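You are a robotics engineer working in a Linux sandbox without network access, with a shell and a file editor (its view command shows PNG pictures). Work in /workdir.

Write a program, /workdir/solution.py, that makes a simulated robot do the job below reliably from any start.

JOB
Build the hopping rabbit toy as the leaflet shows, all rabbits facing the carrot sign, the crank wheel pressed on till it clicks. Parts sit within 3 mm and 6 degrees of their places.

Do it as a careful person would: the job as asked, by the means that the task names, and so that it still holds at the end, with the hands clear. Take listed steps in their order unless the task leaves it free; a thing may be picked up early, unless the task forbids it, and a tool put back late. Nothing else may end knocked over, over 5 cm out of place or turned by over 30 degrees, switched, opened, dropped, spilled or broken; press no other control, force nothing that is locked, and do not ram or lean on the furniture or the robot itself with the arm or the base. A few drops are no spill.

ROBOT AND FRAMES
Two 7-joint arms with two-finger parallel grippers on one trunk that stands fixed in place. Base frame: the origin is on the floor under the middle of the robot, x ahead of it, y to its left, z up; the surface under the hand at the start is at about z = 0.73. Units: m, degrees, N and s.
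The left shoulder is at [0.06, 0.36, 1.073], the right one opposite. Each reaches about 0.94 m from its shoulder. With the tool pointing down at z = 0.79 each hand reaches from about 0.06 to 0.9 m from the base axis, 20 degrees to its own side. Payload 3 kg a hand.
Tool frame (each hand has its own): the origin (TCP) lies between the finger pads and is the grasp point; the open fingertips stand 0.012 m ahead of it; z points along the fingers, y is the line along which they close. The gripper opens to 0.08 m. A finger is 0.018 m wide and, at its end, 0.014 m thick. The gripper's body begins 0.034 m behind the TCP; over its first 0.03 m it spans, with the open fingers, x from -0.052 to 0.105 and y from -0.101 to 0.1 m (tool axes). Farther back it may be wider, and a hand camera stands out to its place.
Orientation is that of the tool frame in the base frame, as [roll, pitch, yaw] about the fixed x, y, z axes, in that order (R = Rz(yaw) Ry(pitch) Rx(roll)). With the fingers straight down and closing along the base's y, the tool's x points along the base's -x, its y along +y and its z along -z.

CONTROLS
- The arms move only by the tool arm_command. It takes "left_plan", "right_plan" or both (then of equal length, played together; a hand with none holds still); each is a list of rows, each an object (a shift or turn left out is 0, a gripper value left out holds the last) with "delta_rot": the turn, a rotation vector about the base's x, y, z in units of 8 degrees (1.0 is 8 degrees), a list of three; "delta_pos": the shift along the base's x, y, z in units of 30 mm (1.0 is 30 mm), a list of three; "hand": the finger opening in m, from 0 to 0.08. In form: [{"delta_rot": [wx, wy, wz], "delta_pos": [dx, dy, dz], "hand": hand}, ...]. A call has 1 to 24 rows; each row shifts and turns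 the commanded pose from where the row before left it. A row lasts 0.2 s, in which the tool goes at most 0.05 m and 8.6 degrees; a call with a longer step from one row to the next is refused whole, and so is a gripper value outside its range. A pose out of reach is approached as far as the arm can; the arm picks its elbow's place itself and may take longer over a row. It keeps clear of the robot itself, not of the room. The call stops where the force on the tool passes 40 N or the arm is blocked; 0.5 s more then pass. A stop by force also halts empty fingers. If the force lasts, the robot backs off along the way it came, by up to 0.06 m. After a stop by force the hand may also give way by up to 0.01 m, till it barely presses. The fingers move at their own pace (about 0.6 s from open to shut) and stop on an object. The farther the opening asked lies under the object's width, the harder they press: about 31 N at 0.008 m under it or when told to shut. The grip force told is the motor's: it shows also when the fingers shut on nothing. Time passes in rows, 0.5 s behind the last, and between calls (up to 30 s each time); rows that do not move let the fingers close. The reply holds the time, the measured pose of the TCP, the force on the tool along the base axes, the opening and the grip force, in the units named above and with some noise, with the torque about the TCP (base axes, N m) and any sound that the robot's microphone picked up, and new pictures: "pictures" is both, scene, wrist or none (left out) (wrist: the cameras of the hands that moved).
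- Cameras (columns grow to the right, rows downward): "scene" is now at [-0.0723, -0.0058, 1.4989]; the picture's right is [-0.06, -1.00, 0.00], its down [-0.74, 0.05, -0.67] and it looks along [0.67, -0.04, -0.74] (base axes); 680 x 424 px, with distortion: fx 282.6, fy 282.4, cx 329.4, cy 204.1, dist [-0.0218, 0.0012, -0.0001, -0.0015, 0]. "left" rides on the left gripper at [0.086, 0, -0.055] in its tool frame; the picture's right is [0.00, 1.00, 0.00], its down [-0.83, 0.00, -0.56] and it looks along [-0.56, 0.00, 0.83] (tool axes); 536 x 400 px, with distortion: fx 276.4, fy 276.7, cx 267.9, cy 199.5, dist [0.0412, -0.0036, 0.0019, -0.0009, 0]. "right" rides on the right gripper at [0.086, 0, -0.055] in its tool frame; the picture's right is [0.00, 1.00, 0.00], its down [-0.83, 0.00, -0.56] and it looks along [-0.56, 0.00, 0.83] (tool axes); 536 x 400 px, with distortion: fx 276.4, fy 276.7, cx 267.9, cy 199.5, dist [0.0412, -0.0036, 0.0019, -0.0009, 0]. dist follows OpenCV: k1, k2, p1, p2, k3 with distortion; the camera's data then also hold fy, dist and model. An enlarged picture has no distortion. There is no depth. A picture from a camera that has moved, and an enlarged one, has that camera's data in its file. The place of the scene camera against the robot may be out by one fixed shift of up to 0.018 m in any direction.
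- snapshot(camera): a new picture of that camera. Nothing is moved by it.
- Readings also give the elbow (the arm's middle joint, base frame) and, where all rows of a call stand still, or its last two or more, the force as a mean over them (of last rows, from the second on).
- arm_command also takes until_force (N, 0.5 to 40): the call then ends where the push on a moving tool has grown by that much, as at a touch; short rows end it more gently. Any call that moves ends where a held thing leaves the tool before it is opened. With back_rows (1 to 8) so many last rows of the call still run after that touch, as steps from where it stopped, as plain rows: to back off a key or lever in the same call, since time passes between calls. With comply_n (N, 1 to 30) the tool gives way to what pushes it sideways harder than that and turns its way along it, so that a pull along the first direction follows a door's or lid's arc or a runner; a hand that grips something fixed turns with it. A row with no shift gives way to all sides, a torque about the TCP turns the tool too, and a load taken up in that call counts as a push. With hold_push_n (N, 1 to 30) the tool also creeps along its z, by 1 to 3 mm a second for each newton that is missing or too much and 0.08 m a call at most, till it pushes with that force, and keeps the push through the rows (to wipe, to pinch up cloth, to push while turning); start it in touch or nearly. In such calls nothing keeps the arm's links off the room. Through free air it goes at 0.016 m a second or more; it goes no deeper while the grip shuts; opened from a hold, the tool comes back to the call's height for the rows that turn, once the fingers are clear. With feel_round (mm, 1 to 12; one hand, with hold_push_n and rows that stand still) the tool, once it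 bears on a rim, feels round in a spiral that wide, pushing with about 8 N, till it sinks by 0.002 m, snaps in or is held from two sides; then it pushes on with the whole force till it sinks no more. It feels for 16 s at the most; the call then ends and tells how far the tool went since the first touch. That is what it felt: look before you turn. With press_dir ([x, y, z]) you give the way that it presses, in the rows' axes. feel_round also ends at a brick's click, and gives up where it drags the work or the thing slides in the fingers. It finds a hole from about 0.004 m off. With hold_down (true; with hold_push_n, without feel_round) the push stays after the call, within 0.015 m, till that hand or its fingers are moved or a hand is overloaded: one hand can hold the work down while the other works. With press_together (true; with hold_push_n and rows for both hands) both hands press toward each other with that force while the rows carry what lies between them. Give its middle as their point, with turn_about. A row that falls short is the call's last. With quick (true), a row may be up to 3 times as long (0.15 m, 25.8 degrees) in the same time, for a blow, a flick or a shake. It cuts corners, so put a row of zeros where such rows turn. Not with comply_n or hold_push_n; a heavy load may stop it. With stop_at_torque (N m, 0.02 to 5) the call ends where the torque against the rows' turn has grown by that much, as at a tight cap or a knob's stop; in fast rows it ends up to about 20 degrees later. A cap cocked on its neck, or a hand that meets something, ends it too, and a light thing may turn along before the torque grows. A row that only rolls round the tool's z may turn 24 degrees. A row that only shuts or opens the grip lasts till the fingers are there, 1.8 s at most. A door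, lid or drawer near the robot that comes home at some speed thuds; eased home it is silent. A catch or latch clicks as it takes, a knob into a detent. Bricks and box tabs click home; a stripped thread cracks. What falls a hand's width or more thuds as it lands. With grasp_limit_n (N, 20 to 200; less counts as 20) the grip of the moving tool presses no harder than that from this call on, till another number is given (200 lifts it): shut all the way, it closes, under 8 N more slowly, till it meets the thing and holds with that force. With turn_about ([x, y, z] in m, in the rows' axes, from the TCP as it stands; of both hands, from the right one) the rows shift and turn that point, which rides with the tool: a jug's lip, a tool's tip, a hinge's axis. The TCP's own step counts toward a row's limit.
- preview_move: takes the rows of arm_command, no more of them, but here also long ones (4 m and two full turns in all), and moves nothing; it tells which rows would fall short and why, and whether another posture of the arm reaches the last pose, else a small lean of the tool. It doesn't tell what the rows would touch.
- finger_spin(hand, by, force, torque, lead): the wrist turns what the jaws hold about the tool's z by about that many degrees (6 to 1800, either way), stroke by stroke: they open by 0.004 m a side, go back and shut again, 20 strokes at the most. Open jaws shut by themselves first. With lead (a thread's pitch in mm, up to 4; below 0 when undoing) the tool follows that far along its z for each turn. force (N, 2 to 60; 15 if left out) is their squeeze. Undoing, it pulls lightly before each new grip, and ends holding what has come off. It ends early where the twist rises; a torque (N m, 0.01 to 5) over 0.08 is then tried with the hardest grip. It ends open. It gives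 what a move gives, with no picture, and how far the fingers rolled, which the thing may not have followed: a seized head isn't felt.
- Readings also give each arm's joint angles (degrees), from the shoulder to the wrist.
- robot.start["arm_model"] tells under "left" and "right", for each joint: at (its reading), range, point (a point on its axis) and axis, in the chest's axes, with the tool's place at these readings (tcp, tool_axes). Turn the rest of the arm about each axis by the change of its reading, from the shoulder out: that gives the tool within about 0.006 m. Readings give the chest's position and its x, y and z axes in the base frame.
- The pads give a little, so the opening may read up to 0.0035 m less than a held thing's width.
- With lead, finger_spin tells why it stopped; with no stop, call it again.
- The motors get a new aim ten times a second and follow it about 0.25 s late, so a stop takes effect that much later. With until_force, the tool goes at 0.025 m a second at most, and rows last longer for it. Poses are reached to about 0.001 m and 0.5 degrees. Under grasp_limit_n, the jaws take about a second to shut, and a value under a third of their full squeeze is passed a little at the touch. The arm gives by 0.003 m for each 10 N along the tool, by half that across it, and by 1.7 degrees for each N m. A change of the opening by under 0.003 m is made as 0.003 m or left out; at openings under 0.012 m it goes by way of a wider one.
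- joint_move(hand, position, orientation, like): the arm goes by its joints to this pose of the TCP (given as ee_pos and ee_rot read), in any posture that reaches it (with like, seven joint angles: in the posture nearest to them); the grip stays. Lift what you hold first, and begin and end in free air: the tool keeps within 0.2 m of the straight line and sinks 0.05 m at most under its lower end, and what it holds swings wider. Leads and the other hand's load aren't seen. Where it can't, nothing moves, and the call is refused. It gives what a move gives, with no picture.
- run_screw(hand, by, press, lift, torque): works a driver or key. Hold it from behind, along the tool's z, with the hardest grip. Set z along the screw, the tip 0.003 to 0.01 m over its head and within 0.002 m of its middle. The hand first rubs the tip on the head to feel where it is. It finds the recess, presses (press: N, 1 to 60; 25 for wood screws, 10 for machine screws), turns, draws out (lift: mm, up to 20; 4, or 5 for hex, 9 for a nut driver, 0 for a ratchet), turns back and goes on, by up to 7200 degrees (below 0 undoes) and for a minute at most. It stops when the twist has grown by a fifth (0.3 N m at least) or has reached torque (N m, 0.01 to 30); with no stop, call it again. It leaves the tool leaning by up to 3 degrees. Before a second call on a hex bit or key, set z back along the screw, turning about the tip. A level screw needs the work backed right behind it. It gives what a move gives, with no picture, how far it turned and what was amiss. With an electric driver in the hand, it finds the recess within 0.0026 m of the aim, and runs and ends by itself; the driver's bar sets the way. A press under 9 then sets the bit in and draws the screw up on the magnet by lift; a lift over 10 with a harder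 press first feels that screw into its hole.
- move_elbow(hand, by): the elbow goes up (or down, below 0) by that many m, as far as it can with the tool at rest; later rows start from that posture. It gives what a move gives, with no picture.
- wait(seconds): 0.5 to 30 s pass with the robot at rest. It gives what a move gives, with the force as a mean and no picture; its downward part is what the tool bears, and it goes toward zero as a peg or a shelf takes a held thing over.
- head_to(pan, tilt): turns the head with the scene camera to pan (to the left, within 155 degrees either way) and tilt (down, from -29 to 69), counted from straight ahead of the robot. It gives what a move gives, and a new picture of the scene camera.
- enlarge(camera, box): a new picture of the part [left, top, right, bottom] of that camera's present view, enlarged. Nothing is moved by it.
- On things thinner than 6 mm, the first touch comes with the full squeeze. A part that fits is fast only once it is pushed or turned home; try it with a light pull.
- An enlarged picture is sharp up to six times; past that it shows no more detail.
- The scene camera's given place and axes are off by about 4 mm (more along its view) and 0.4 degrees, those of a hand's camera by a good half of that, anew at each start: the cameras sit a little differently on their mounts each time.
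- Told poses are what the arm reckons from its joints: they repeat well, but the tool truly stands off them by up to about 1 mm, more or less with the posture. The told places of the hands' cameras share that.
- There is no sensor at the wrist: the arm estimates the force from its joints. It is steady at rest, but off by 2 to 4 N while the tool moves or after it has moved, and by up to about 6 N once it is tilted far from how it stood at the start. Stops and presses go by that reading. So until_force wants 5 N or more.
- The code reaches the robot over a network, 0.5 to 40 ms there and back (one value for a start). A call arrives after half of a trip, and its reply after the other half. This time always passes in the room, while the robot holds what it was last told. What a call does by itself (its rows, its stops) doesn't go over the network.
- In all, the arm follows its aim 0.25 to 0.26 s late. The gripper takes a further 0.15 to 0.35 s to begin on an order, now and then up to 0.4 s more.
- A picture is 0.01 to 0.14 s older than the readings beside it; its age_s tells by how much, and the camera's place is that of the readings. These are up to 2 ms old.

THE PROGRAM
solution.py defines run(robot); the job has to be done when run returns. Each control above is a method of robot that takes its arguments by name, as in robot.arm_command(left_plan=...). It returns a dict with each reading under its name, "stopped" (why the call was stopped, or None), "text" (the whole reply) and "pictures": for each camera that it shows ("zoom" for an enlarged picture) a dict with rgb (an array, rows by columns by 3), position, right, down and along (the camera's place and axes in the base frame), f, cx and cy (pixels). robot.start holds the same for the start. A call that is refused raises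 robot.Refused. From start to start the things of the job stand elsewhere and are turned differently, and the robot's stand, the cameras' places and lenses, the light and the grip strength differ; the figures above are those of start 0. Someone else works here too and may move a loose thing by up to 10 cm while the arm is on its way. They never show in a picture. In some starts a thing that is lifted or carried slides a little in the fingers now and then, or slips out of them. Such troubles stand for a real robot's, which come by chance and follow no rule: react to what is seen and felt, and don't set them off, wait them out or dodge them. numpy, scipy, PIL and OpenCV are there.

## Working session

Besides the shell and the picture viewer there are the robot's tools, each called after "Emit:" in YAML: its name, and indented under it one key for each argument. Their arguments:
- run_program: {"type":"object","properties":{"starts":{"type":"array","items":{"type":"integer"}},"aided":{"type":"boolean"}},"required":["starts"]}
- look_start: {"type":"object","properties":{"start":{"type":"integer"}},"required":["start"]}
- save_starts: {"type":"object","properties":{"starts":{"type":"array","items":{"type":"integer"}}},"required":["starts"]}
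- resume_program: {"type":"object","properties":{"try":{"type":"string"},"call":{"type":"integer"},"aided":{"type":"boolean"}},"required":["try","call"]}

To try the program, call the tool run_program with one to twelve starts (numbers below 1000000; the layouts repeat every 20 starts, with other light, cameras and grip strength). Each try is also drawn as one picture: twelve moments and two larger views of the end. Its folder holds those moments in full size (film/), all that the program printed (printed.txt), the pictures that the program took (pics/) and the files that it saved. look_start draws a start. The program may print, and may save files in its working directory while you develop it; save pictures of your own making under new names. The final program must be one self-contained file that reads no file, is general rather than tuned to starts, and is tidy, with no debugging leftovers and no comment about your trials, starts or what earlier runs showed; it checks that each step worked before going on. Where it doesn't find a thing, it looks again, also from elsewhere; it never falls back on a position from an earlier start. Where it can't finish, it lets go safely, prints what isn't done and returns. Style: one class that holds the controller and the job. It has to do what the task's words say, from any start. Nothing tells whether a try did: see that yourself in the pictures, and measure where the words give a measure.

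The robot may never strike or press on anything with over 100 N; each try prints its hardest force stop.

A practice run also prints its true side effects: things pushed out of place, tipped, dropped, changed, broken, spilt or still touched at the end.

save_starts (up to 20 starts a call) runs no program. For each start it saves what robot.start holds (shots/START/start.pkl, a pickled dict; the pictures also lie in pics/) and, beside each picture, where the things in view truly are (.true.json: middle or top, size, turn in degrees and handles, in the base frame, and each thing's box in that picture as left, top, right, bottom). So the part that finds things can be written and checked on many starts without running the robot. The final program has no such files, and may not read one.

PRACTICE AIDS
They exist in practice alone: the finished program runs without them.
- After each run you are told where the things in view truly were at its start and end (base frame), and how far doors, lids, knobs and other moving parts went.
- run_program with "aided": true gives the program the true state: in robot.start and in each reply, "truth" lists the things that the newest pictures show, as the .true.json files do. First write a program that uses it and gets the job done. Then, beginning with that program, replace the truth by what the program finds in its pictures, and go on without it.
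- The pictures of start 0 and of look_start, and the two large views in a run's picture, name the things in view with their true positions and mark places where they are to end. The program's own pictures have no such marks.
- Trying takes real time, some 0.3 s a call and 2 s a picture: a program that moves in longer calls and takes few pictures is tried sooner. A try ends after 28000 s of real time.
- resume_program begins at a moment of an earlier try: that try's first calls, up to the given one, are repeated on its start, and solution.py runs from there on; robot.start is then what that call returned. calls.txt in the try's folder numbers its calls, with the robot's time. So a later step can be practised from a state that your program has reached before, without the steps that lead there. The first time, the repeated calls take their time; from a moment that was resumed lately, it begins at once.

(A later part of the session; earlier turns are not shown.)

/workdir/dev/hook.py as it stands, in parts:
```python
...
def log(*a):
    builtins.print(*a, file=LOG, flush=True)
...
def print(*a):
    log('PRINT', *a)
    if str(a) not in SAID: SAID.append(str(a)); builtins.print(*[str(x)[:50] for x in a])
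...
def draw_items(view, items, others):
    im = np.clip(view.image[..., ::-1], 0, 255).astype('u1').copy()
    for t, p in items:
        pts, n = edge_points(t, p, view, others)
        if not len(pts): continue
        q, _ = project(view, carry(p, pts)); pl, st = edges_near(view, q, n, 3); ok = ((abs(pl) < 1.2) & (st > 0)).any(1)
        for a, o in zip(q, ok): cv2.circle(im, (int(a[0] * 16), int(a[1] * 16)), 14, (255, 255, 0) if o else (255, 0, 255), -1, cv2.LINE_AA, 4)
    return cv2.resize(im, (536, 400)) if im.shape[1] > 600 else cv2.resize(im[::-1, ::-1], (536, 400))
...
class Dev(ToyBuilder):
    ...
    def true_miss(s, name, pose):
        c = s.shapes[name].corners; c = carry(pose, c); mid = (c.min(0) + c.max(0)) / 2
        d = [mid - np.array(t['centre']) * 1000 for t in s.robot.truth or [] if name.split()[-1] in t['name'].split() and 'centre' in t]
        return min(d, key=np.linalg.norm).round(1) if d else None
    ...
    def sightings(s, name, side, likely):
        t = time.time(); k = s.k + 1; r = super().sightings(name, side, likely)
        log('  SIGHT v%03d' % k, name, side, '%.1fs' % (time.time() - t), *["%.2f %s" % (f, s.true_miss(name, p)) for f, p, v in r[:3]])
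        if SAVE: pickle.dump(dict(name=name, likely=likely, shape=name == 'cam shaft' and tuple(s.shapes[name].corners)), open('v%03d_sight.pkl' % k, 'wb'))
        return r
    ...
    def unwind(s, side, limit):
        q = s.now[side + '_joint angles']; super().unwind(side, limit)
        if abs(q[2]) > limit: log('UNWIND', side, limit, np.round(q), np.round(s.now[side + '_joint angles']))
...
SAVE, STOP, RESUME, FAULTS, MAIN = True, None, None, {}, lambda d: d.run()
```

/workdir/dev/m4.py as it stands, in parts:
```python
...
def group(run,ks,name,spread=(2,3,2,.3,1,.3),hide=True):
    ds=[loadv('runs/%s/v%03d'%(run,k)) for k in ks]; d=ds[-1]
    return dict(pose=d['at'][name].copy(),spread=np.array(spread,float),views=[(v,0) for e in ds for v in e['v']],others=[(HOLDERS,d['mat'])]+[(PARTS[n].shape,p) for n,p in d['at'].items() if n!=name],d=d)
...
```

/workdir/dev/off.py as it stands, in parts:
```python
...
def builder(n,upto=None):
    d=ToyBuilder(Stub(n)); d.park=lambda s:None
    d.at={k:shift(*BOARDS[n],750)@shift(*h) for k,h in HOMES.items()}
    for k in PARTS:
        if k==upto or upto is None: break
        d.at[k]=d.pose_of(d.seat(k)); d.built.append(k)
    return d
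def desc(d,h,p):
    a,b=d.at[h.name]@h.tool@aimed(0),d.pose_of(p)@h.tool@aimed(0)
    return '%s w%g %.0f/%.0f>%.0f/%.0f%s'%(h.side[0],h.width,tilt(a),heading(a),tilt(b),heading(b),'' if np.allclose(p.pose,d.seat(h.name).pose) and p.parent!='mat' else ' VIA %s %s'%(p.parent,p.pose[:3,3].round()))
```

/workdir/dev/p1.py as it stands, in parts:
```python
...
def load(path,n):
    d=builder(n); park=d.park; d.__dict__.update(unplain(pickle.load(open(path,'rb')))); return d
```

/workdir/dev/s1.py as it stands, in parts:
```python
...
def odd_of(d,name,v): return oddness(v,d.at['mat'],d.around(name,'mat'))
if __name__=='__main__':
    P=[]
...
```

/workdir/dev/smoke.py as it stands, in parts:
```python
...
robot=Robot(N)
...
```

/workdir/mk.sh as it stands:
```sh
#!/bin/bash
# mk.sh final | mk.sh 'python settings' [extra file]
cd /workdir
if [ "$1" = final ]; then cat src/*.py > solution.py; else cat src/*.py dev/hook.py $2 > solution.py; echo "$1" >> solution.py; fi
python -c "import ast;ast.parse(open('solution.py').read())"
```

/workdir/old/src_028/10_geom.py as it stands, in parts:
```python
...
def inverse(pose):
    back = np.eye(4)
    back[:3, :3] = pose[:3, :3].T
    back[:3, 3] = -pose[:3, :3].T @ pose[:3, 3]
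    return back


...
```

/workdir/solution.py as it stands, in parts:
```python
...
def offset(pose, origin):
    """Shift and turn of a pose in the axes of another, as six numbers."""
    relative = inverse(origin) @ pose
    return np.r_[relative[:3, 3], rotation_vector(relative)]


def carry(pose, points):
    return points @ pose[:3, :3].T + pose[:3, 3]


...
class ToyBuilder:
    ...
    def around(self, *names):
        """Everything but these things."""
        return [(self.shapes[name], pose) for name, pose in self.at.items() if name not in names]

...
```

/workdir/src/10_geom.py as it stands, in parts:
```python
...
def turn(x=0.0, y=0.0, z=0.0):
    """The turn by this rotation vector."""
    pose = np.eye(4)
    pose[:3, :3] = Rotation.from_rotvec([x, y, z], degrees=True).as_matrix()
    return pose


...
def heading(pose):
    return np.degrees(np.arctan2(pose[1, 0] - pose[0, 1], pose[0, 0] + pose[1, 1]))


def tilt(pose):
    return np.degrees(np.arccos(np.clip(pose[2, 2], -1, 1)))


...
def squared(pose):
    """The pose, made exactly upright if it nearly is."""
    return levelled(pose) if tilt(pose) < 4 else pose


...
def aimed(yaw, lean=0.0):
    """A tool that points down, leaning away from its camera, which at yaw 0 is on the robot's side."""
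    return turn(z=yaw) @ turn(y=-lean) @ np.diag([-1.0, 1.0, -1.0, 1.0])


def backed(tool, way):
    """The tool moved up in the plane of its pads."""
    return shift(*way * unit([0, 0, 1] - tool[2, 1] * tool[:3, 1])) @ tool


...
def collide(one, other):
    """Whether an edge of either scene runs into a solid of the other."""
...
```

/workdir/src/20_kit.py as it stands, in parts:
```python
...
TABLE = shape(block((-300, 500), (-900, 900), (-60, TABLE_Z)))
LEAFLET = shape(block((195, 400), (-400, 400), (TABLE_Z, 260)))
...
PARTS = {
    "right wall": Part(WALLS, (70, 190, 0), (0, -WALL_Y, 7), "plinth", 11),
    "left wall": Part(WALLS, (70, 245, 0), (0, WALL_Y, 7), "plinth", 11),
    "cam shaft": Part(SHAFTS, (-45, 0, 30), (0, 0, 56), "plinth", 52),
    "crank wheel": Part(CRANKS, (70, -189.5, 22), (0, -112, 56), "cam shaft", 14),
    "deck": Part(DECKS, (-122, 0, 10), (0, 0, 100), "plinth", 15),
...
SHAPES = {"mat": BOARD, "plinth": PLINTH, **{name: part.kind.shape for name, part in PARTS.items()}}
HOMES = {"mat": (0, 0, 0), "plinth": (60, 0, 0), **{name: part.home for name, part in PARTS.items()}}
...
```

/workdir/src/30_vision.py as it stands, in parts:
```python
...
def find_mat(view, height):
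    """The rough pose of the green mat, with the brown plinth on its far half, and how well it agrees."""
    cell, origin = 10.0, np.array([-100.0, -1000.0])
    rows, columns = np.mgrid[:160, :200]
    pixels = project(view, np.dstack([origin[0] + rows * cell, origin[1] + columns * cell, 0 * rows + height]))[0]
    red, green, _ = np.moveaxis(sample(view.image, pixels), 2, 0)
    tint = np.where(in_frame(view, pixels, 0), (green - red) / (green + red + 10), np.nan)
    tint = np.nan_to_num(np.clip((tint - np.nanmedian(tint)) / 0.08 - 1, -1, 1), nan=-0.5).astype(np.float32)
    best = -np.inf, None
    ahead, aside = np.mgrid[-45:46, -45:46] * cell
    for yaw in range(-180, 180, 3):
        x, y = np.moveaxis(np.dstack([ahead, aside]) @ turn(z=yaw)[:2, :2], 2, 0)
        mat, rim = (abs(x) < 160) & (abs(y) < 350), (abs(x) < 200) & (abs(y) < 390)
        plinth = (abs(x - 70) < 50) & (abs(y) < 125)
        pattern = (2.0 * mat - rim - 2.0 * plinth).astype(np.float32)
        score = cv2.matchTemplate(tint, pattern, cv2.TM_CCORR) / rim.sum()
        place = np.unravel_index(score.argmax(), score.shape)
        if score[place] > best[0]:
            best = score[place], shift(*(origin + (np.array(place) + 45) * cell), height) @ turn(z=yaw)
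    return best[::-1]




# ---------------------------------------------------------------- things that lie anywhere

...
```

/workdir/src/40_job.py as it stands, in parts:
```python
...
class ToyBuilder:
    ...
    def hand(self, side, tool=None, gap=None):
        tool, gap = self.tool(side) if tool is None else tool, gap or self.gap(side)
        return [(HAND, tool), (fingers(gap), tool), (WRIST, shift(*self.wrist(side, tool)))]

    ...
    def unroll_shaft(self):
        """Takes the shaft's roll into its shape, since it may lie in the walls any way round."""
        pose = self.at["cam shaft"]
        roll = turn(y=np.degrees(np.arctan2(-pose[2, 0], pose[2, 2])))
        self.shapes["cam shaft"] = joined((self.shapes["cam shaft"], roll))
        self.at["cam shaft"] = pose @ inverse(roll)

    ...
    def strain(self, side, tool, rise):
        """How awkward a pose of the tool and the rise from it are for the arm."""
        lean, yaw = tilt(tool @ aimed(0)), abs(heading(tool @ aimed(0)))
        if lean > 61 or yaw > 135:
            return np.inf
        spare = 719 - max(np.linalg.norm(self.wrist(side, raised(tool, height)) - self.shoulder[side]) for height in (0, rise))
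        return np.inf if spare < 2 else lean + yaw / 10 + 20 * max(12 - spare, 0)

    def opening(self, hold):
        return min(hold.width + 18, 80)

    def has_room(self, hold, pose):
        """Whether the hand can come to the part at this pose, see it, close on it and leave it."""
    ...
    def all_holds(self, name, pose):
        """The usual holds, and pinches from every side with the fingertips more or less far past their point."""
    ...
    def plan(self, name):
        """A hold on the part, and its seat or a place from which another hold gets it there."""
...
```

```bash
cd /workdir && cat dev/hook.py; cat dev/off.py; cat dev/p1.py; cat dev/x60.py; cat dev/x63.py; cat dev/smoke.py | head -70
```

```text
# ================================================================ DEV HOOKS
import pickle, os, json, glob, time, traceback, builtins
np.set_printoptions(precision=2, suppress=True, linewidth=200)
LOG = open('log.txt', 'w')
def log(*a):
    builtins.print(*a, file=LOG, flush=True)
SAID = []
def print(*a):
    log('PRINT', *a)
    if str(a) not in SAID: SAID.append(str(a)); builtins.print(*[str(x)[:50] for x in a])
class Counting:
    def __init__(s, r): s.r = r; s.n = 0; s.start = r.start; s.Refused = r.Refused; s.truth = r.start.get('truth'); s.clock = 0
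    def __getattr__(s, k):
        f = getattr(s.r, k)
        def g(**kw):
            s.n += 1; r = f(**kw)
            if r.get('truth'): s.truth = r['truth']
            s.clock = r.get('clock', s.clock)
            extra = [l for l in r['text'].split('\n') if l.strip() and l.split(':')[0] not in r and 'picture' not in l and 'truth' not in l]
            if k == 'preview_move': log('   preview', r['text'][:150].replace('\n', ' | '))
            elif r.get('stopped') or extra or r.get('heard'): log('   !! call', s.n, k, r.get('stopped'), r.get('heard'), [e[:160] for e in extra])
            return r
        return g
def draw_items(view, items, others):
    im = np.clip(view.image[..., ::-1], 0, 255).astype('u1').copy()
    for t, p in items:
        pts, n = edge_points(t, p, view, others)
        if not len(pts): continue
        q, _ = project(view, carry(p, pts)); pl, st = edges_near(view, q, n, 3); ok = ((abs(pl) < 1.2) & (st > 0)).any(1)
        for a, o in zip(q, ok): cv2.circle(im, (int(a[0] * 16), int(a[1] * 16)), 14, (255, 255, 0) if o else (255, 0, 255), -1, cv2.LINE_AA, 4)
    return cv2.resize(im, (536, 400)) if im.shape[1] > 600 else cv2.resize(im[::-1, ::-1], (536, 400))
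_find, LAST = find, [None]
def find(thing, guess, views, others, leeway):
    LAST[0] = F = _find(thing, guess, views, others, leeway); LAST[1:] = [(thing, others)]; return F
class Dev(ToyBuilder):
    k = 0; fired = ()
    def dump(s, views, side):
        s.k += 1
        if SAVE: pickle.dump(dict(views=[(x.image.astype('u1'), x.camera, x.focal, x.centre, x.dist) for x in views], tool=s.tool(side if side != 'head' else 'left'), tools={h: s.tool(h) for h in s.OTHER}, gaps={h: s.gap(h) for h in s.OTHER}, gap=s.gap(side if side != 'head' else 'left'), side=side, at=dict(s.at), hold=s.hold and tuple(s.hold), built=list(s.built), truth=s.robot.truth), open('v%03d.pkl' % s.k, 'wb'))
    def look(s, side, *c):
        s.last = v = super().look(side, *c); s.dump(v, side); return v
    def look_from_head(s, *a, **kw):
        x = super().look_from_head(*a, **kw); s.dump([x], 'head'); return x
    def tab_places(s):
        r = super().tab_places(); log('  tabs', np.array(r)); return r
    def peck(s, *a):
        s.fault('peck'); r = super().peck(*a); log(' PECK', s.hold.name, r); return r
    def squeeze_hands(s, w):
        super().squeeze_hands(w); log('  squeeze', w, s.now['left_force'], s.now['right_force'])
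    def true_miss(s, name, pose):
        c = s.shapes[name].corners; c = carry(pose, c); mid = (c.min(0) + c.max(0)) / 2
        d = [mid - np.array(t['centre']) * 1000 for t in s.robot.truth or [] if name.split()[-1] in t['name'].split() and 'centre' in t]
        return min(d, key=np.linalg.norm).round(1) if d else None
    def misplacement(s, names, views, leeway, frame=None, **kw):
        fr = s.at[names[0]] if frame is None else frame; who = sys._getframe(1).f_code.co_name
        if who == 'measure': who = sys._getframe(2).f_code.co_name
        try: return super().misplacement(names, views, leeway, frame, **kw)
        finally:
            F, (th, others) = LAST; new = F.pose @ inverse(fr) @ s.at[names[0]]
            log('  v%03d c%d' % (s.k, s.robot.n), who, names[0], '+%d' % (len(names) - 1), 'moved', offset(F.pose, fr) if who == 'set_right' else offset(new, s.at[names[0]]), 'match %.2f' % F.match, 'true', None if who == 'set_right' else s.true_miss(names[0], new))
            if SAVE: cv2.imwrite('m%03d_%s_%s.jpg' % (s.k, who[-5:], names[0].replace(' ', '_')), np.hstack([draw_items(v, [(th, F.pose)], others) for v in views]))
    def calibrate(s, side):
        m = s.mount[side]; super().calibrate(side); log('calib', side, offset(s.mount[side], m))
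    def play(s, plans, **kw):
        try: return super().play(plans, **kw)
        finally:
            for side in plans:
                t = s.tool(side); rel = 'seat %s' % offset(s.at[s.hold.name], s.pose_of(s.seat(s.hold.name))) if s.holds(side) else 'at %s' % t[:3, 3].round()
                log('  move c%d t%.0f' % (s.robot.n, s.robot.clock), side[0], 'err', (t - s.goal[side])[:3, 3].round(1), 'F', s.now[side + '_force'], 'gap %.1f' % s.gap(side), rel, 'q', np.round(s.now[side + '_joint angles']).astype(int))
    def plan(s, name):
        t = time.time(); h, p = super().plan(name); a, b = s.at[name] @ h.tool @ aimed(0), s.pose_of(p) @ h.tool @ aimed(0)
        log(' PLAN', name, h.side, 'w', h.width, 'tcp', h.tool[:3, 3].round(1), 'lean/yaw %.0f %.0f -> %.0f %.0f' % (tilt(a), heading(a), tilt(b), heading(b)), 'to', p.parent, p.pose[:3, 3].round(), '%.1fs' % (time.time() - t)); return h, p
    def fault(s, stage):
        """FAULTS: {(part, stage): ('drop', share) | ('slide', dx, dz, turn)}"""
        key = (s.hold.name, stage) if s.hold else None
        if key in FAULTS and key not in s.fired:
            s.fired = (*s.fired, key); f = FAULTS[key]; side = s.hold.side
            if f[0] == 'drop':
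                if len(f) > 1: s.move(side, shift(*f[1]) @ s.tool(side) @ turn(*(f[2] if len(f) > 2 else (0, 0, 0))))
                log('FAULT', key, f); s.robot.arm_command(**{side + '_plan': [{'hand': min(0.08, s.hold.width / 1000 + 0.025)}, {}, {}]}); s.robot.arm_command(**{side + '_plan': [{'hand': 0}, {}]})
    def carry_to(s, pose):
        s.leave(s.hold.side); s.fault('lift'); key = (s.hold.name, 'way'); side = s.hold.side
        if key in FAULTS and key not in s.fired:
            s.make_room(side); rows = s.rows(side, s.way(side, s.tool(side), pose @ s.hold.tool), s.FAST); c = np.cumsum([np.linalg.norm(r['delta_pos']) for r in rows]); k = max(1, int(np.searchsorted(c, c[-1] * FAULTS[key][1])))
            s.fired = (*s.fired, key); log('FAULT', key, FAULTS[key], k, len(rows))
            rows[k - 1] = {**rows[k - 1], 'hand': min(0.08, s.hold.width / 1000 + 0.02)}; s.play({side: rows + [{}] * 3 + [{'hand': 0}] + [{}] * 4})
        super().carry_to(pose); s.fault('hover')
    def sightings(s, name, side, likely):
        t = time.time(); k = s.k + 1; r = super().sightings(name, side, likely)
        log('  SIGHT v%03d' % k, name, side, '%.1fs' % (time.time() - t), *["%.2f %s" % (f, s.true_miss(name, p)) for f, p, v in r[:3]])
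        if SAVE: pickle.dump(dict(name=name, likely=likely, shape=name == 'cam shaft' and tuple(s.shapes[name].corners)), open('v%03d_sight.pkl' % k, 'wb'))
        return r
    def overview(s, *a):
        s.over = super().overview(*a); return s.over
    def confirm(s, name, pose, first):
        F = super().confirm(name, pose, first); log('  CONFIRM v%03d' % s.k, name, 'match %.2f' % F.match, offset(F.pose, s.at['mat']), 'true', s.true_miss(name, F.pose))
        if SAVE: cv2.imwrite('m%03d_confi_%s.jpg' % (s.k, name.replace(' ', '_')), np.hstack([draw_items(v, [(s.shapes[name], F.pose)], s.around(name)) for v in (first, s.over[-1])]))
        return F
    def unwind(s, side, limit):
        q = s.now[side + '_joint angles']; super().unwind(side, limit)
        if abs(q[2]) > limit: log('UNWIND', side, limit, np.round(q), np.round(s.now[side + '_joint angles']))
    def pick(s, hold):
        key = (hold.name, 'grip')
        if key in FAULTS and key not in s.fired:
            s.fired = (*s.fired, key); dx, dz, a = FAULTS[key][1:]; log('FAULT', key, FAULTS[key])
            super().pick(hold._replace(tool=hold.tool @ shift(dx, 0, dz) @ turn(y=a))); s.hold = hold
        else: super().pick(hold)
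    def save_state(s):
        plain = lambda v: {k: plain(x) for k, x in v.items()} if isinstance(v, dict) else (type(v).__name__, [plain(x) for x in v]) if hasattr(v, '_fields') else [plain(x) for x in v] if isinstance(v, list) else ('tuple', [plain(x) for x in v]) if isinstance(v, tuple) else v
        d = {k: v for k, v in s.__dict__.items() if k not in ('robot', 'now', 'find_kit', 'last', 'over')}; d['head'] = s.head._replace(scene=())
        pickle.dump(plain(d), open('state_%d.pkl' % s.robot.n, 'wb'))
    def recover(s, name, place, failures):
        log('== RECOVER', name, failures, 'call', s.robot.n); s.save_state(); return super().recover(name, place, failures)
    def inspect(s):
        log('== INSPECT call', s.robot.n); s.save_state(); super().inspect(); log('crank roll', offset(s.at['crank wheel'], s.at['plinth'])[4])
    def mount_part(s, name, *a):
        log('== %s call %d t %.0f' % (name, s.robot.n, s.robot.clock)); s.save_state()
        if name == STOP: raise SystemExit
        super().mount_part(name, *a)
def unplain(v):
    if isinstance(v, dict): return {k: unplain(x) for k, x in v.items()}
    if isinstance(v, list): return [unplain(x) for x in v]
    if isinstance(v, tuple): return tuple(unplain(x) for x in v[1]) if v[0] == 'tuple' else globals()[v[0]](*[unplain(x) for x in v[1]])
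    return v
def run(robot):
    global FAULTS
    r = Counting(robot)
    if RESUME:
        d = Dev.__new__(Dev); d.__dict__.update(unplain(pickle.load(open(RESUME, 'rb')))); d.robot = r; d.now = robot.wait(seconds=0.5); d.find_kit = lambda: None
        r.n = int(RESUME.split('_')[-1][:-4]) + 1
    else: d = Dev(r)
    if callable(FAULTS): FAULTS = FAULTS(np.random.default_rng(int(robot.start['pictures']['scene']['rgb'].sum()))); log('FAULTS', FAULTS)
    try: MAIN(d)
    except SystemExit: pass
    except Exception as e:
        log(traceback.format_exc()); builtins.print('ENDED', repr(e))
    builtins.print('built', len(d.built), 'calls', r.n, 'clock', r.clock)
import sys
SAVE, STOP, RESUME, FAULTS, MAIN = True, None, None, {}, lambda d: d.run()
# offline builder for planner tests
import pickle,glob,sys,time,json
for f in sorted(glob.glob('/workdir/src/*.py')): exec(open(f).read())
np.set_printoptions(precision=1,suppress=True,linewidth=170)
class Stub:
    class Refused(Exception): pass
    def __init__(s,n): s.start=pickle.load(open('/workdir/shots/%d/start.pkl'%n,'rb'))
    def preview_move(s,**k): return {}
BOARDS={0:(615,-50),1:(665,0),2:(565,50),3:(515,-100),4:(615,50),5:(565,-50),6:(665,50),11:(715,50),12:(715,-50),13:(615,0),19:(565,0)}
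def builder(n,upto=None):
    d=ToyBuilder(Stub(n)); d.park=lambda s:None
    d.at={k:shift(*BOARDS[n],750)@shift(*h) for k,h in HOMES.items()}
    for k in PARTS:
        if k==upto or upto is None: break
        d.at[k]=d.pose_of(d.seat(k)); d.built.append(k)
    return d
def desc(d,h,p):
    a,b=d.at[h.name]@h.tool@aimed(0),d.pose_of(p)@h.tool@aimed(0)
    return '%s w%g %.0f/%.0f>%.0f/%.0f%s'%(h.side[0],h.width,tilt(a),heading(a),tilt(b),heading(b),'' if np.allclose(p.pose,d.seat(h.name).pose) and p.parent!='mat' else ' VIA %s %s'%(p.parent,p.pose[:3,3].round()))
exec(open('/workdir/dev/off.py').read())
def unplain(v):
    if isinstance(v, dict): return {k: unplain(x) for k, x in v.items()}
    if isinstance(v, list): return [unplain(x) for x in v]
    if isinstance(v, tuple): return tuple(unplain(x) for x in v[1]) if v[0] == 'tuple' else globals()[v[0]](*[unplain(x) for x in v[1]])
    return v
def load(path,n):
    d=builder(n); park=d.park; d.__dict__.update(unplain(pickle.load(open(path,'rb')))); return d
def FAULTS(rng):
    pick=[WHICH[i] for i in rng.choice(len(WHICH),COUNT,replace=False)]
    return {(n,'way'):('drop',float(rng.uniform(0.0,1.0))) for n in pick}

# dataset: each part is dropped near its home; views from three lookouts are stored
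def MAIN(d):
    rng=np.random.default_rng(int(d.robot.start['pictures']['scene']['rgb'].sum())); d.find_kit()
    names=list(PARTS); order=[names[i] for i in (rng.integers(8,11),rng.integers(5,8),11,rng.integers(0,2),3,4,2)]
    order.insert(4,rng.choice([n for n in names[5:8] if n not in order])); order.insert(5,rng.choice([n for n in names[8:11] if n not in order]))
    for k,name in enumerate(order):
        name=str(name)
        try:
            hold=min((h for c,h in d.usual_holds(name,None)),key=lambda h:d.strain(h.side,d.at[name]@h.tool,60)); side=hold.side
            log('== DROP',name); d.pick(hold); d.leave(side)
            d.move(side,shift(*rng.uniform(-18,18,2),rng.uniform(0,45))@d.tool(side)@turn(*rng.uniform(-9,9,3)))
            last=d.at[name]; d.hold=None
            d.set_opening(side,min(80,hold.width+25)); d.move(side,raised(d.tool(side),60))
        except Setback as e:
            log('SETBACK',e); d.hold=None; d.leave(side); continue
        home=d.at['mat']@shift(*d.homes[name]); shots=[]; centre=None
        for side,tool in d.lookouts(np.r_[home[:2,3],750]):
            try: d.look_over(side,tool)
            except Setback as e: log('SETBACK',e); continue
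            d.look(side); mid=carry(home,bounding_ball(d.shapes[name])[0]); word=name.split()[0 if 'rabbit' in name else -1]
            T=[t for t in d.robot.truth if word in t['name'].split()]
            known=[np.mean([d.corners(o).min(0),d.corners(o).max(0)],0) for o in PARTS if o!=name and PARTS[o].kind is PARTS[name].kind and o not in order[:k]]+[c for o,c in getattr(d,'fell',{}).items() if PARTS[o].kind is PARTS[name].kind and o!=name]
            if 'rabbit' in name: known=[]
            T=sorted(T,key=lambda t:-min([np.linalg.norm(np.array(t['centre'])*1000-c) for c in known]+[999]))
            if not T: continue
            centre=np.array(T[0]['centre'])*1000; r=bounding_ball(d.shapes[name])[1]
            views=d.look(side,cube(centre+rng.uniform(-6,6,3),0.8*r+18))
            shots.append(dict(side=side,tool=d.tool(side),gap=d.gap(side),truth=T[0],views=[(x.image.astype('u1'),x.camera,x.focal,x.centre,x.dist) for x in views]))
        if shots:
            d.fell={**getattr(d,'fell',{}),name:centre}
            pickle.dump(dict(name=name,last=last,at=dict(d.at),homes=d.homes,mount=d.mount,shots=shots,truth=d.robot.truth),open('drop_%d.pkl'%k,'wb'))
            log('FELL',name,(centre-d.at['mat'][:3,3]).round(),shots[-1]['truth'])
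        d.at[name]=shift(0,0,-500)
# smoke test: runs solution.py against a stub robot (no physics, stale pictures); catches python errors only
import pickle,sys,os,numpy as np,copy
from scipy.spatial.transform import Rotation as R
N=int(sys.argv[1]) if len(sys.argv)>1 else 0; QUICK=len(sys.argv)>2
os.makedirs('/tmp/smoke%d'%N,exist_ok=True); os.chdir('/tmp/smoke%d'%N)
G={'__name__':'sol'}; exec(compile(open('/workdir/solution.py').read(),'solution.py','exec'),G)
class Robot:
    class Refused(Exception): pass
    def __init__(s,n):
        s.start=pickle.load(open('/workdir/shots/%d/start.pkl'%n,'rb')); s.now={k:copy.copy(v) for k,v in s.start.items()}; s.now.update(stopped=None,text='',heard='snap'); s.now.pop('truth',0); s.t=0
    def arm_command(s,left_plan=(),right_plan=(),**o):
        assert 0<max(len(left_plan),len(right_plan))<=24
        s.now=dict(s.now); s.now['clock']+=0.2*max(len(left_plan),len(right_plan))+.5
        for h,plan in (('left',left_plan),('right',right_plan)):
            for r in plan:
                p=np.array(r.get('delta_pos',[0,0,0]))*.03; w=np.array(r.get('delta_rot',[0,0,0]))*8
                assert np.linalg.norm(p)<=.05 and np.linalg.norm(w)<=8.6
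                s.now[h+'_ee_pos']=list(np.add(s.now[h+'_ee_pos'],p)); s.now[h+'_ee_rot']=list((R.from_rotvec(w,degrees=True)*R.from_euler('xyz',s.now[h+'_ee_rot'],degrees=True)).as_euler('xyz',degrees=True))
                if 'hand' in r:
                    assert 0<=r['hand']<=.08
                    f=sys._getframe(); w=0
                    while f:
                        if f.f_code.co_name=='pick': w=f.f_locals['hold'].width/1000
                        f=f.f_back
                    s.now[h+'_finger_gap']=max(r['hand'],w)
        return s.now
    def wait(s,**k): return s.now
    def preview_move(s,**k):
        assert all(len(v)<=24 for v in k.values()); return dict(text='')
    def snapshot(s,camera): return dict(text='',pictures={camera:s.start['pictures'][camera]})
    def head_to(s,**k): return dict(s.now,pictures={'scene':s.start['pictures']['scene']})
    def enlarge(s,camera,box): return dict(text='',pictures={'zoom':s.start['pictures'][camera]})
real=G['fit']; calls=[0]
def fit(thing,guess,views,*a,**k):
    calls[0]+=1
    if calls[0]==1:
        t=[t for t in views and robot.start['truth'] if 'board' in t['name']][0]['centre']; real(thing,guess,views,*a,**k)
        return G['Fit'](G['shift'](t[0]*1000,t[1]*1000,750),0.9)
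    if not QUICK: real(thing,guess,views,*a,**k)
    return G['Fit'](guess,0.95 if QUICK or calls[0]%7 else 0.8)
G['fit']=fit; rs=G['search']
G['search']=lambda thing,guesses,*a,**k:(QUICK or rs(thing,guesses,*a,**k),[guesses[len(guesses)//2]])[1]
G['RESUME']=None; G['FAULTS']={} if not callable(G.get('FAULTS')) else G['FAULTS']
if QUICK: G['SAVE']=False
robot=Robot(N)
if 'truth' not in robot.start:
    import json,glob; robot.start['truth']=json.load(open(glob.glob('/workdir/shots/%d/pics/*scene.true.json'%N)[0]))
    if isinstance(robot.start['truth'],dict): robot.start['truth']=[v for v in robot.start['truth'].values() if isinstance(v,list)][0]
G['ToyBuilder'].tell_rabbits=(lambda f:lambda s:(f(s),setattr(s,'homes',dict(G['HOMES'])),s.at.update({n:s.at['mat']@G['shift'](*h) for n,h in s.homes.items()})))(G['ToyBuilder'].tell_rabbits)
G['run'](robot)
if os.path.exists('log.txt'): os.system('grep -A25 Traceback log.txt | tail -8')
```

```bash
cd /workdir && python - <<'E'
import re
p='dev/hook.py'; s=open(p).read()
a=s.index("    def sightings(s, name, side, likely):"); b=s.index("    def unwind(s, side, limit):")
s=s[:a]+'''    def sightings(s, name, side, likely):
        t = time.time(); k = s.k + 1; r = super().sightings(name, side, likely)
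        log('  SIGHT v%03d' % k, name, side, '%.1fs' % (time.time() - t), *["%s%s" % (carry(inverse(s.at['mat']), x.spot).round(), '*' * len(x.guesses)) for x in r])
        if SAVE and r: cv2.imwrite('m%03d_odd_%s.jpg' % (k, name.replace(' ', '_')), (127 + 127 * r[0].odd.image).astype('u1'))
        return r
    def close_up(s, *a):
        s.over = super().close_up(*a); return s.over
    def confirm(s, name, sighting):
        t = time.time(); F = super().confirm(name, sighting)
        if F.pose is None: log('  CONFIRM none'); return F
        log('  CONFIRM v%03d' % s.k, name, '%.1fs' % (time.time() - t), 'match %.2f' % F.match, offset(F.pose, s.at['mat']), 'true', s.true_miss(name, F.pose))
        if SAVE: cv2.imwrite('m%03d_confi_%s.jpg' % (s.k, name.replace(' ', '_')), np.hstack([draw_items(v, [(s.shapes[name], F.pose)], s.around(name)) for v in (sighting.close_up, s.over)]))
        return F
'''+s[b:]
s=s.replace("('robot', 'now', 'find_kit', 'last', 'over')","('robot', 'now', 'find_kit', 'last', 'over', 'random')")
s=s.replace("d.robot = r; d.now = robot.wait","d.robot = r; d.random = np.random.default_rng(0); d.now = robot.wait")
open(p,'w').write(s)
p='src/30_vision.py'; s=open(p).read()
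s=s.replace("    return best[::-1]\n\n\n\n\n","    return best[::-1]\n\n\n"); s=s.rstrip('\n')+'\n\n'
open(p,'w').write(s)
E
./mk.sh final && python - <<'E'
import re
s=open('/workdir/solution.py').read()
for m in re.finditer(r'\n{2,}# -{40,}.*\n',s): print(repr(m.group(0)[:4]),m.group(0).strip()[-30:])
print(re.findall(r'\n{4,}',s))
E
python dev/smoke.py 12 q; python - <<'E'
import pickle
F=pickle.load(open('/workdir/dev/founds.pkl','rb'))
for r,v in F.items(): print(r,{n:k for n,(k,p) in v.items()})
E
```

```text
'\n\n\n#' ------------------------ poses
'\n\n\n#' ----------------------- shapes
'\n\n\n#' ---------------------- the kit
'\n\n\n#' --------------------- the hand
'\n\n\n#' --------------------- pictures
'\n\n\n#' ----- things that lie anywhere
'\n\n\n#' ----------- controller and job
[]
The toy is built.
044_start60 {'middle guide': 1, 'carrot sign': 2, 'left wall': 3, 'yellow rabbit': 5, 'crank wheel': 6, 'deck': 7, 'cam shaft': 8}
044_start61 {'white rabbit': 0, 'left guide': 1, 'carrot sign': 2, 'right wall': 3, 'right guide': 4, 'pink rabbit': 5, 'crank wheel': 6, 'deck': 7, 'cam shaft': 8}
044_start62 {'left guide': 1, 'carrot sign': 2, 'left wall': 3, 'middle guide': 4, 'crank wheel': 6, 'deck': 7, 'cam shaft': 8}
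044_start63 {'yellow rabbit': 0, 'right guide': 1, 'carrot sign': 2, 'left wall': 3, 'left guide': 4, 'crank wheel': 6, 'deck': 7, 'cam shaft': 8}
044_start64 {'middle guide': 1, 'carrot sign': 2, 'right wall': 3, 'left guide': 4, 'yellow rabbit': 5, 'crank wheel': 6, 'deck': 7, 'cam shaft': 8}
044_start65 {'yellow rabbit': 0, 'left guide': 1, 'carrot sign': 2, 'right wall': 3, 'middle guide': 4, 'pink rabbit': 5, 'crank wheel': 6, 'deck': 7, 'cam shaft': 8}
```

```bash
cd /workdir && cat > dev/p4.py <<'E'
# planner on the found poses of the drop dataset; args: layouts
exec(open('/workdir/dev/off.py').read())
F=pickle.load(open('/workdir/dev/founds.pkl','rb'))
cases=[]
for r,v in F.items():
    for name,(k,pose) in v.items():
        D=pickle.load(open('/workdir/runs/%s/drop_%d.pkl'%(r,k),'rb'))
        cases.append((name,r[-2:]+':%d'%k,inverse(D['at']['mat'])@pose))
cases.sort(key=lambda c:list(PARTS).index(c[0]))
if __name__=='__main__':
  L=[int(a) for a in sys.argv[1].split(',')]
  for name,tag,rel in cases:
    if len(sys.argv)>2 and sys.argv[2] not in name: continue
    out=[]
    for n in L:
        d=builder(n,name); d.at[name]=d.at['mat']@rel
        if name=='cam shaft': d.unroll_shaft()
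        t=time.time()
        try: h,p=d.plan(name); out.append(desc(d,h,p))
        except Setback as e: out.append('NONE')
        out[-1]+=' %.0fs'%(time.time()-t)
    c=carry(rel,SHAPES[name].corners); 
    print(name,tag,'mid',((c.min(0)+c.max(0))/2-[*HOMES[name][:2],0]).round(),'low %.0f'%c[:,2].min(),'z',rel[2,:3].round(2).tolist(),'|',' | '.join(out),flush=True)
E
(python dev/p4.py 0 > /tmp/a.txt &  python dev/p4.py 12 > /tmp/b.txt; wait); paste -d'#' /tmp/a.txt <(cut -d'|' -f2 /tmp/b.txt)
```

```text
right wall 61:3 mid [ 4. 31. 59.] low 12 z [-0.11, -0.57, 0.81] | NONE 8s# NONE 8s
right wall 64:3 mid [-21.  39.  56.] low 0 z [0.3, -0.32, 0.9] | l w5 30/-7>5/0 0s# l w5 30/-7>5/0 VIA plinth [  0. 100.   7.] 0s
right wall 65:3 mid [ -4. -26.  19.] low 14 z [-0.01, -1.0, 0.05] | r w46 42/-89>45/90 0s# r w46 42/-89>45/90 0s
left wall 60:3 mid [-4.  6. 18.] low 1 z [-0.07, 0.97, 0.25] | l w46 30/-72>15/-45 VIA mat [-40. 490. -18.] 2s# l w46 30/-72>15/-45 VIA mat [-40. 490. -18.] 1s
left wall 62:3 mid [-14.  22.  15.] low 1 z [0.02, -0.98, -0.2] | l w46 57/88>45/90 0s# l w46 57/88>45/-90 0s
left wall 63:3 mid [-3.  5. 19.] low 1 z [-0.0, -0.96, 0.28] | l w46 59/-89>15/90 0s# l w46 29/-89>45/-90 0s
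cam shaft 60:8 mid [  7. -11.  21.] low -0 z [-0.48, 0.12, 0.87] | l w8 7/-85>0/-90 0s# l w8 7/-85>0/-90 VIA mat [-45.   0.  30.] 0s
cam shaft 61:8 mid [11.  1. 26.] low -1 z [0.1, 0.18, 0.98] | l w8 11/-86>0/-90 0s# r w8 11/94>0/90 0s
cam shaft 62:8 mid [-2.  1. 21.] low 0 z [-0.55, 0.12, 0.83] | l w8 7/-110>0/-90 0s# l w8 7/-110>0/-90 VIA mat [-45.   0.  30.] 0s
cam shaft 63:8 mid [-14. -19.  29.] low 0 z [0.48, -0.09, 0.87] | l w8 5/-92>0/-90 0s# l w8 5/-92>0/-90 VIA mat [-45.   0.  30.] 0s
cam shaft 64:8 mid [ 25. -28.  21.] low 0 z [-0.49, 0.12, 0.86] | l w8 7/-86>0/-90 0s# l w8 7/-86>0/-90 VIA mat [-45.   0.  30.] 0s
cam shaft 65:8 mid [-16. -21.  26.] low 0 z [0.14, -0.17, -0.98] | r w8 10/102>0/90 0s# r w8 10/102>0/90 0s
crank wheel 60:6 mid [-11.  42.  20.] low -0 z [0.0, -1.0, -0.01] | NONE 6s# NONE 4s
crank wheel 61:6 mid [  8. -30.  23.] low -1 z [-0.7, 0.45, 0.55] | NONE 3s# NONE 2s
crank wheel 62:6 mid [-105.  -25.   22.] low 0 z [-0.92, -0.0, -0.39] | NONE 0s# NONE 0s
crank wheel 63:6 mid [  2. -29.  24.] low 0 z [-0.32, -0.23, 0.92] | NONE 7s# NONE 4s
crank wheel 64:6 mid [-20.  37.  20.] low -0 z [0.0, -1.0, 0.0] | NONE 5s# NONE 4s
crank wheel 65:6 mid [ -1. -25.  22.] low 0 z [-0.3, -0.0, 0.95] | NONE 9s# NONE 6s
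deck 60:7 mid [-2. 15. 16.] low 10 z [-0.01, -0.0, -1.0] | NONE 11s# NONE 11s
deck 61:7 mid [-8.  6. 15.] low 10 z [-0.02, 0.0, -1.0] | NONE 10s# NONE 12s
deck 62:7 mid [ 5.  8. 16.] low 10 z [-0.02, -0.0, -1.0] | NONE 9s# NONE 11s
deck 63:7 mid [16.  6. 15.] low 10 z [-0.01, 0.0, -1.0] | NONE 10s# NONE 13s
deck 64:7 mid [-11.  -4.  15.] low 10 z [0.01, 0.0, 1.0] | l w58 0/-98>0/-90 0s# r w58 0/82>0/90 0s
deck 65:7 mid [-12. -13.  16.] low 10 z [0.01, 0.0, 1.0] | l w58 0/-89>0/-90 0s# r w58 0/91>0/90 0s
left guide 61:1 mid [ -0. -29.  16.] low 1 z [0.69, 0.01, 0.73] | r w22 13/-90>30/0 0s# r w22 13/-90>30/0 0s
left guide 62:1 mid [11.  5. 22.] low 9 z [0.0, 0.0, 1.0] | r w22 0/-8>0/0 0s# r w22 5/-8>5/0 0s
left guide 63:4 mid [-17.  38.  11.] low 0 z [0.0, 1.0, -0.0] | l w22 45/113>45/0 VIA mat [ -70. -185.    0.] 6s# l w22 45/113>45/0 VIA mat [ -70. -185.    0.] 4s
left guide 64:4 mid [41.  8. 12.] low 0 z [1.0, 0.0, 0.01] | NONE 43s# NONE 22s
left guide 65:1 mid [-12.  -7.  21.] low 8 z [0.0, -0.0, 1.0] | r w22 0/4>0/0 0s# r w22 5/4>5/0 0s
middle guide 60:1 mid [-5. 26. 13.] low 0 z [0.01, -0.96, -0.28] | l w22 16/104>0/-0 VIA mat [-40. 490.  -9.] 22s# l w22 23/-76>8/-90 VIA mat [-40. 490.  -9.] 21s
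middle guide 62:4 mid [ 40. -11.  12.] low 1 z [1.0, 0.01, 0.02] | r w22 29/-5>60/-0 1s# r w22 29/-5>60/-0 1s
middle guide 64:1 mid [34. -6. 13.] low 0 z [-0.01, 0.0, -1.0] | NONE 44s# NONE 32s
middle guide 65:4 mid [-38.  -9.  11.] low 0 z [1.0, -0.01, -0.0] | r w22 38/45>53/-0 VIA mat [ -70. -240.    0.] 2s# r w22 45/45>45/-0 VIA mat [ -70. -240.    0.] 1s
right guide 61:4 mid [ 5. -0. 16.] low 1 z [0.66, 0.0, 0.75] | r w22 41/0>0/0 0s# r w22 41/0>0/0 0s
right guide 63:1 mid [46.  8. 11.] low 0 z [-1.0, -0.01, 0.0] | r w22 0/1>0/0 VIA mat [ -40. -490.   -9.] 9s# r w22 0/1>0/45 VIA mat [ -40. -490.   -9.] 6s
yellow rabbit 60:5 mid [ -4. -35.  76.] low 27 z [0.02, 0.51, 0.86] | l w5 16/-87>15/-90 0s# l w5 9/-88>40/-90 0s
yellow rabbit 63:0 mid [ -1. 111. -16.] low -20 z [-1.0, 0.01, -0.01] | l w8 1/29>0/-135 VIA mat [-40. 490. -16.] 1s# l w8 1/29>0/-90 VIA mat [-40. 490. -16.] 1s
yellow rabbit 64:5 mid [38.  1.  4.] low -0 z [-1.0, 0.03, -0.0] | NONE 17s# NONE 11s
yellow rabbit 65:0 mid [-45. -87.   5.] low 0 z [1.0, -0.02, -0.0] | NONE 17s# NONE 17s
pink rabbit 61:5 mid [-49. -49.   4.] low 0 z [1.0, -0.02, 0.0] | l w16.7 37/56>53/0 VIA mat [-70. 242.   0.] 1s# l w16.7 45/56>45/0 VIA mat [-70. 242.   0.] 1s
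pink rabbit 65:5 mid [60. 81.  5.] low 0 z [-1.0, -0.02, -0.0] | l w16.7 60/133>30/0 0s# l w16.7 60/133>30/0 0s
white rabbit 61:0 mid [-39. -72.  24.] low 20 z [1.0, -0.0, -0.0] | l w16.7 38/64>53/0 VIA mat [-70. 170.   0.] 1s# l w16.7 45/64>45/-0 VIA mat [-70. 170.   0.] 1s
carrot sign 60:2 mid [ 43. -14.   3.] low -0 z [1.0, -0.03, 0.0] | NONE 3s# NONE 3s
carrot sign 61:2 mid [-13.  -7.  18.] low 1 z [0.88, 0.31, -0.37] | NONE 4s# NONE 4s
carrot sign 62:2 mid [  6. -36.  13.] low 0 z [0.01, 0.99, 0.14] | r w5 22/72>60/-90 0s# r w5 22/72>60/-90 0s
carrot sign 63:2 mid [ 23. -49.  13.] low 0 z [-0.01, -0.99, 0.13] | NONE 3s# NONE 3s
carrot sign 64:2 mid [37. -6. 11.] low 1 z [0.98, 0.0, -0.21] | NONE 6s# NONE 5s
carrot sign 65:2 mid [10. 46. 13.] low 1 z [0.0, -0.99, 0.12] | r w5 31/92>53/90 0s# r w5 31/92>53/90 0s
```

```bash
cd /workdir && cat > dev/p5.py <<'E'
# why no hold: args layout, name filter
import sys; A=sys.argv; __name__='x'
exec(open('/workdir/dev/p4.py').read())
from collections import Counter
for name,tag,rel in cases:
    if not any(a in name+' '+tag for a in A[2:]): continue
    d=builder(int(A[1]),name); d.at[name]=d.at['mat']@rel; pose=squared(d.at[name]); C=Counter(); ok=[]
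    for twin in PARTS[name].kind.twins:
        start=pose@turn(z=twin)
        for cost,h in d.all_holds(name,start):
            tool=start@h.tool
            if d.strain(h.side,tool,60)==np.inf: C['strain']+=1; continue
            thing=d.shapes[name]
            if collide(d.hand(h.side,tool,h.width+3),[(thing,start)]): C['self']+=1; continue
            hit=[n for n,o in [('table',(TABLE,d.at['mat'])),('leaf',(LEAFLET,d.at['mat'])),*[(k,(d.shapes[k],d.at[k])) for k in d.at]] if any(collide(d.hand(h.side,backed(tool,w),d.opening(h)),[o]) for w in (0,15,35))]
            if hit: C[hit[0]]+=1; continue
            if not d.has_room(h,start): C['sight']+=1; continue
            ok.append('%s w%g %.0f/%.0f'%(h.side[0],h.width,tilt(tool@aimed(0)),heading(tool@aimed(0))))
    print(name,tag,dict(C),len(ok),ok[::max(1,len(ok)//6)])
E
python dev/p5.py 0 'wall 61:3' crank 'guide 64' 'rabbit 64' 'rabbit 65:0' 'sign 60' 'sign 61' 'sign 63' 'sign 64'
```

```text
right wall 61:3 {'left wall': 117, 'strain': 716, 'leaf': 181, 'self': 138} 0 []
crank wheel 60:6 {'strain': 139, 'leaf': 12, 'mat': 34, 'plinth': 8, 'table': 12} 0 []
crank wheel 61:6 {'strain': 139, 'table': 30} 0 []
crank wheel 62:6 {'strain': 1} 0 []
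crank wheel 63:6 {'leaf': 91, 'strain': 114} 0 []
crank wheel 64:6 {'strain': 160, 'leaf': 9, 'plinth': 23, 'mat': 7, 'table': 6} 0 []
crank wheel 65:6 {'leaf': 91, 'strain': 114} 0 []
left guide 64:4 {'strain': 559, 'leaf': 37, 'right wall': 30, 'deck': 6, 'mat': 32, 'table': 40} 168 ['r w22 15/7', 'r w22 23/7', 'l w22 8/7', 'r w22 15/7', 'r w22 23/7', 'l w22 8/7']
middle guide 64:1 {'strain': 872, 'mat': 598, 'table': 136, 'leaf': 22, 'carrot sign': 4} 56 ['r w22 37/-19', 'r w22 7/-18', 'l w22 23/-18', 'r w22 38/-18', 'r w22 7/-18', 'r w22 15/-18', 'l w22 38/-18']
yellow rabbit 64:5 {'strain': 121, 'mat': 172, 'pink rabbit': 25, 'self': 68, 'table': 29} 0 []
yellow rabbit 65:0 {'strain': 31, 'self': 90, 'mat': 220, 'table': 29, 'pink rabbit': 45} 0 []
carrot sign 60:2 {'strain': 336, 'leaf': 18, 'mat': 48, 'table': 12} 0 []
carrot sign 61:2 {'strain': 450, 'self': 2, 'leaf': 22, 'mat': 26, 'table': 4} 30 ['r w21 23/4', 'r w21 18/1', 'r w21 29/-2', 'r w21 23/4', 'r w21 18/1', 'r w21 29/-2']
carrot sign 63:2 {'leaf': 149, 'strain': 207, 'mat': 24, 'table': 22} 12 ['r w5 38/-82', 'r w5 38/-82', 'r w5 38/98', 'r w5 38/98', 'r w5 38/98', 'r w5 38/-82']
carrot sign 64:2 {'strain': 342, 'leaf': 18, 'mat': 10, 'self': 2, 'table': 4} 38 ['r w21 5/1', 'r w21 10/1', 'r w21 25/1', 'r w21 40/1', 'r w21 3/1', 'r w21 18/1', 'r w21 33/1']
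```

```bash
cd /workdir && python - <<'E'
import json,glob,numpy as np
for n in range(20):
    T=json.load(open(glob.glob('/workdir/shots/%d/pics/*scene.true.json'%n)[0]))
    if isinstance(T,dict): T=[v for v in T.values() if isinstance(v,list)][0]
    b=[t for t in T if 'board' in t['name']][0]
    if n==0: print([t['name'] for t in T])
    for t in T:
        if 'leaflet' in t['name']: print(n,b['centre'],{k:v for k,v in t.items() if k not in('box',)})
E
```

```text
['end wall', 'end wall', 'cam shaft', 'grass deck', 'guide block', 'white hopping rabbit', 'guide block', 'pink hopping rabbit', 'guide block', 'yellow hopping rabbit', 'carrot sign', 'crank wheel', 'toy plinth', 'cam toy board', 'cam toy leaflet']
0 [0.615, -0.05, 0.757] {'name': 'cam toy leaflet', 'centre': [0.932, -0.078, 0.863], 'size': [0.42, 0.193, 0.265], 'yaw': -78.0, 'tilt': 0, 'foot_top_z': [0.73, 0.995]}
3 [0.515, -0.1, 0.757] {'name': 'cam toy leaflet', 'centre': [0.817, -0.119, 0.863], 'size': [0.42, 0.193, 0.265], 'yaw': -96.0, 'tilt': 0, 'foot_top_z': [0.73, 0.995]}
4 [0.615, 0.05, 0.757] {'name': 'cam toy leaflet', 'centre': [0.94, 0.03, 0.863], 'size': [0.42, 0.193, 0.265], 'yaw': -95.0, 'tilt': 0, 'foot_top_z': [0.73, 0.995]}
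5 [0.565, -0.05, 0.757] {'name': 'cam toy leaflet', 'centre': [0.885, 0.056, 0.863], 'size': [0.42, 0.193, 0.265], 'yaw': -95.0, 'tilt': 0, 'foot_top_z': [0.73, 0.995]}
7 [0.665, 0.0, 0.757] {'name': 'cam toy leaflet', 'centre': [0.955, -0.018, 0.863], 'size': [0.42, 0.193, 0.265], 'yaw': -89.0, 'tilt': 0, 'foot_top_z': [0.73, 0.995]}
8 [0.665, 0.05, 0.757] {'name': 'cam toy leaflet', 'centre': [0.999, -0.031, 0.863], 'size': [0.42, 0.193, 0.265], 'yaw': -84.0, 'tilt': 0, 'foot_top_z': [0.73, 0.995]}
13 [0.615, 0.0, 0.757] {'name': 'cam toy leaflet', 'centre': [0.921, 0.001, 0.863], 'size': [0.42, 0.193, 0.265], 'yaw': -88.0, 'tilt': 0, 'foot_top_z': [0.73, 0.995]}
15 [0.615, 0.05, 0.757] {'name': 'cam toy leaflet', 'centre': [0.937, 0.129, 0.863], 'size': [0.42, 0.193, 0.265], 'yaw': -79.0, 'tilt': 0, 'foot_top_z': [0.73, 0.995]}
16 [0.615, 0.0, 0.757] {'name': 'cam toy leaflet', 'centre': [0.918, 0.079, 0.863], 'size': [0.42, 0.193, 0.265], 'yaw': -90.0, 'tilt': 0, 'foot_top_z': [0.73, 0.995]}
18 [0.565, -0.05, 0.757] {'name': 'cam toy leaflet', 'centre': [0.857, -0.128, 0.863], 'size': [0.42, 0.193, 0.265], 'yaw': -90.0, 'tilt': 0, 'foot_top_z': [0.73, 0.995]}
19 [0.565, 0.0, 0.757] {'name': 'cam toy leaflet', 'centre': [0.852, 0.076, 0.863], 'size': [0.42, 0.193, 0.265], 'yaw': -88.0, 'tilt': 0, 'foot_top_z': [0.73, 0.995]}
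```

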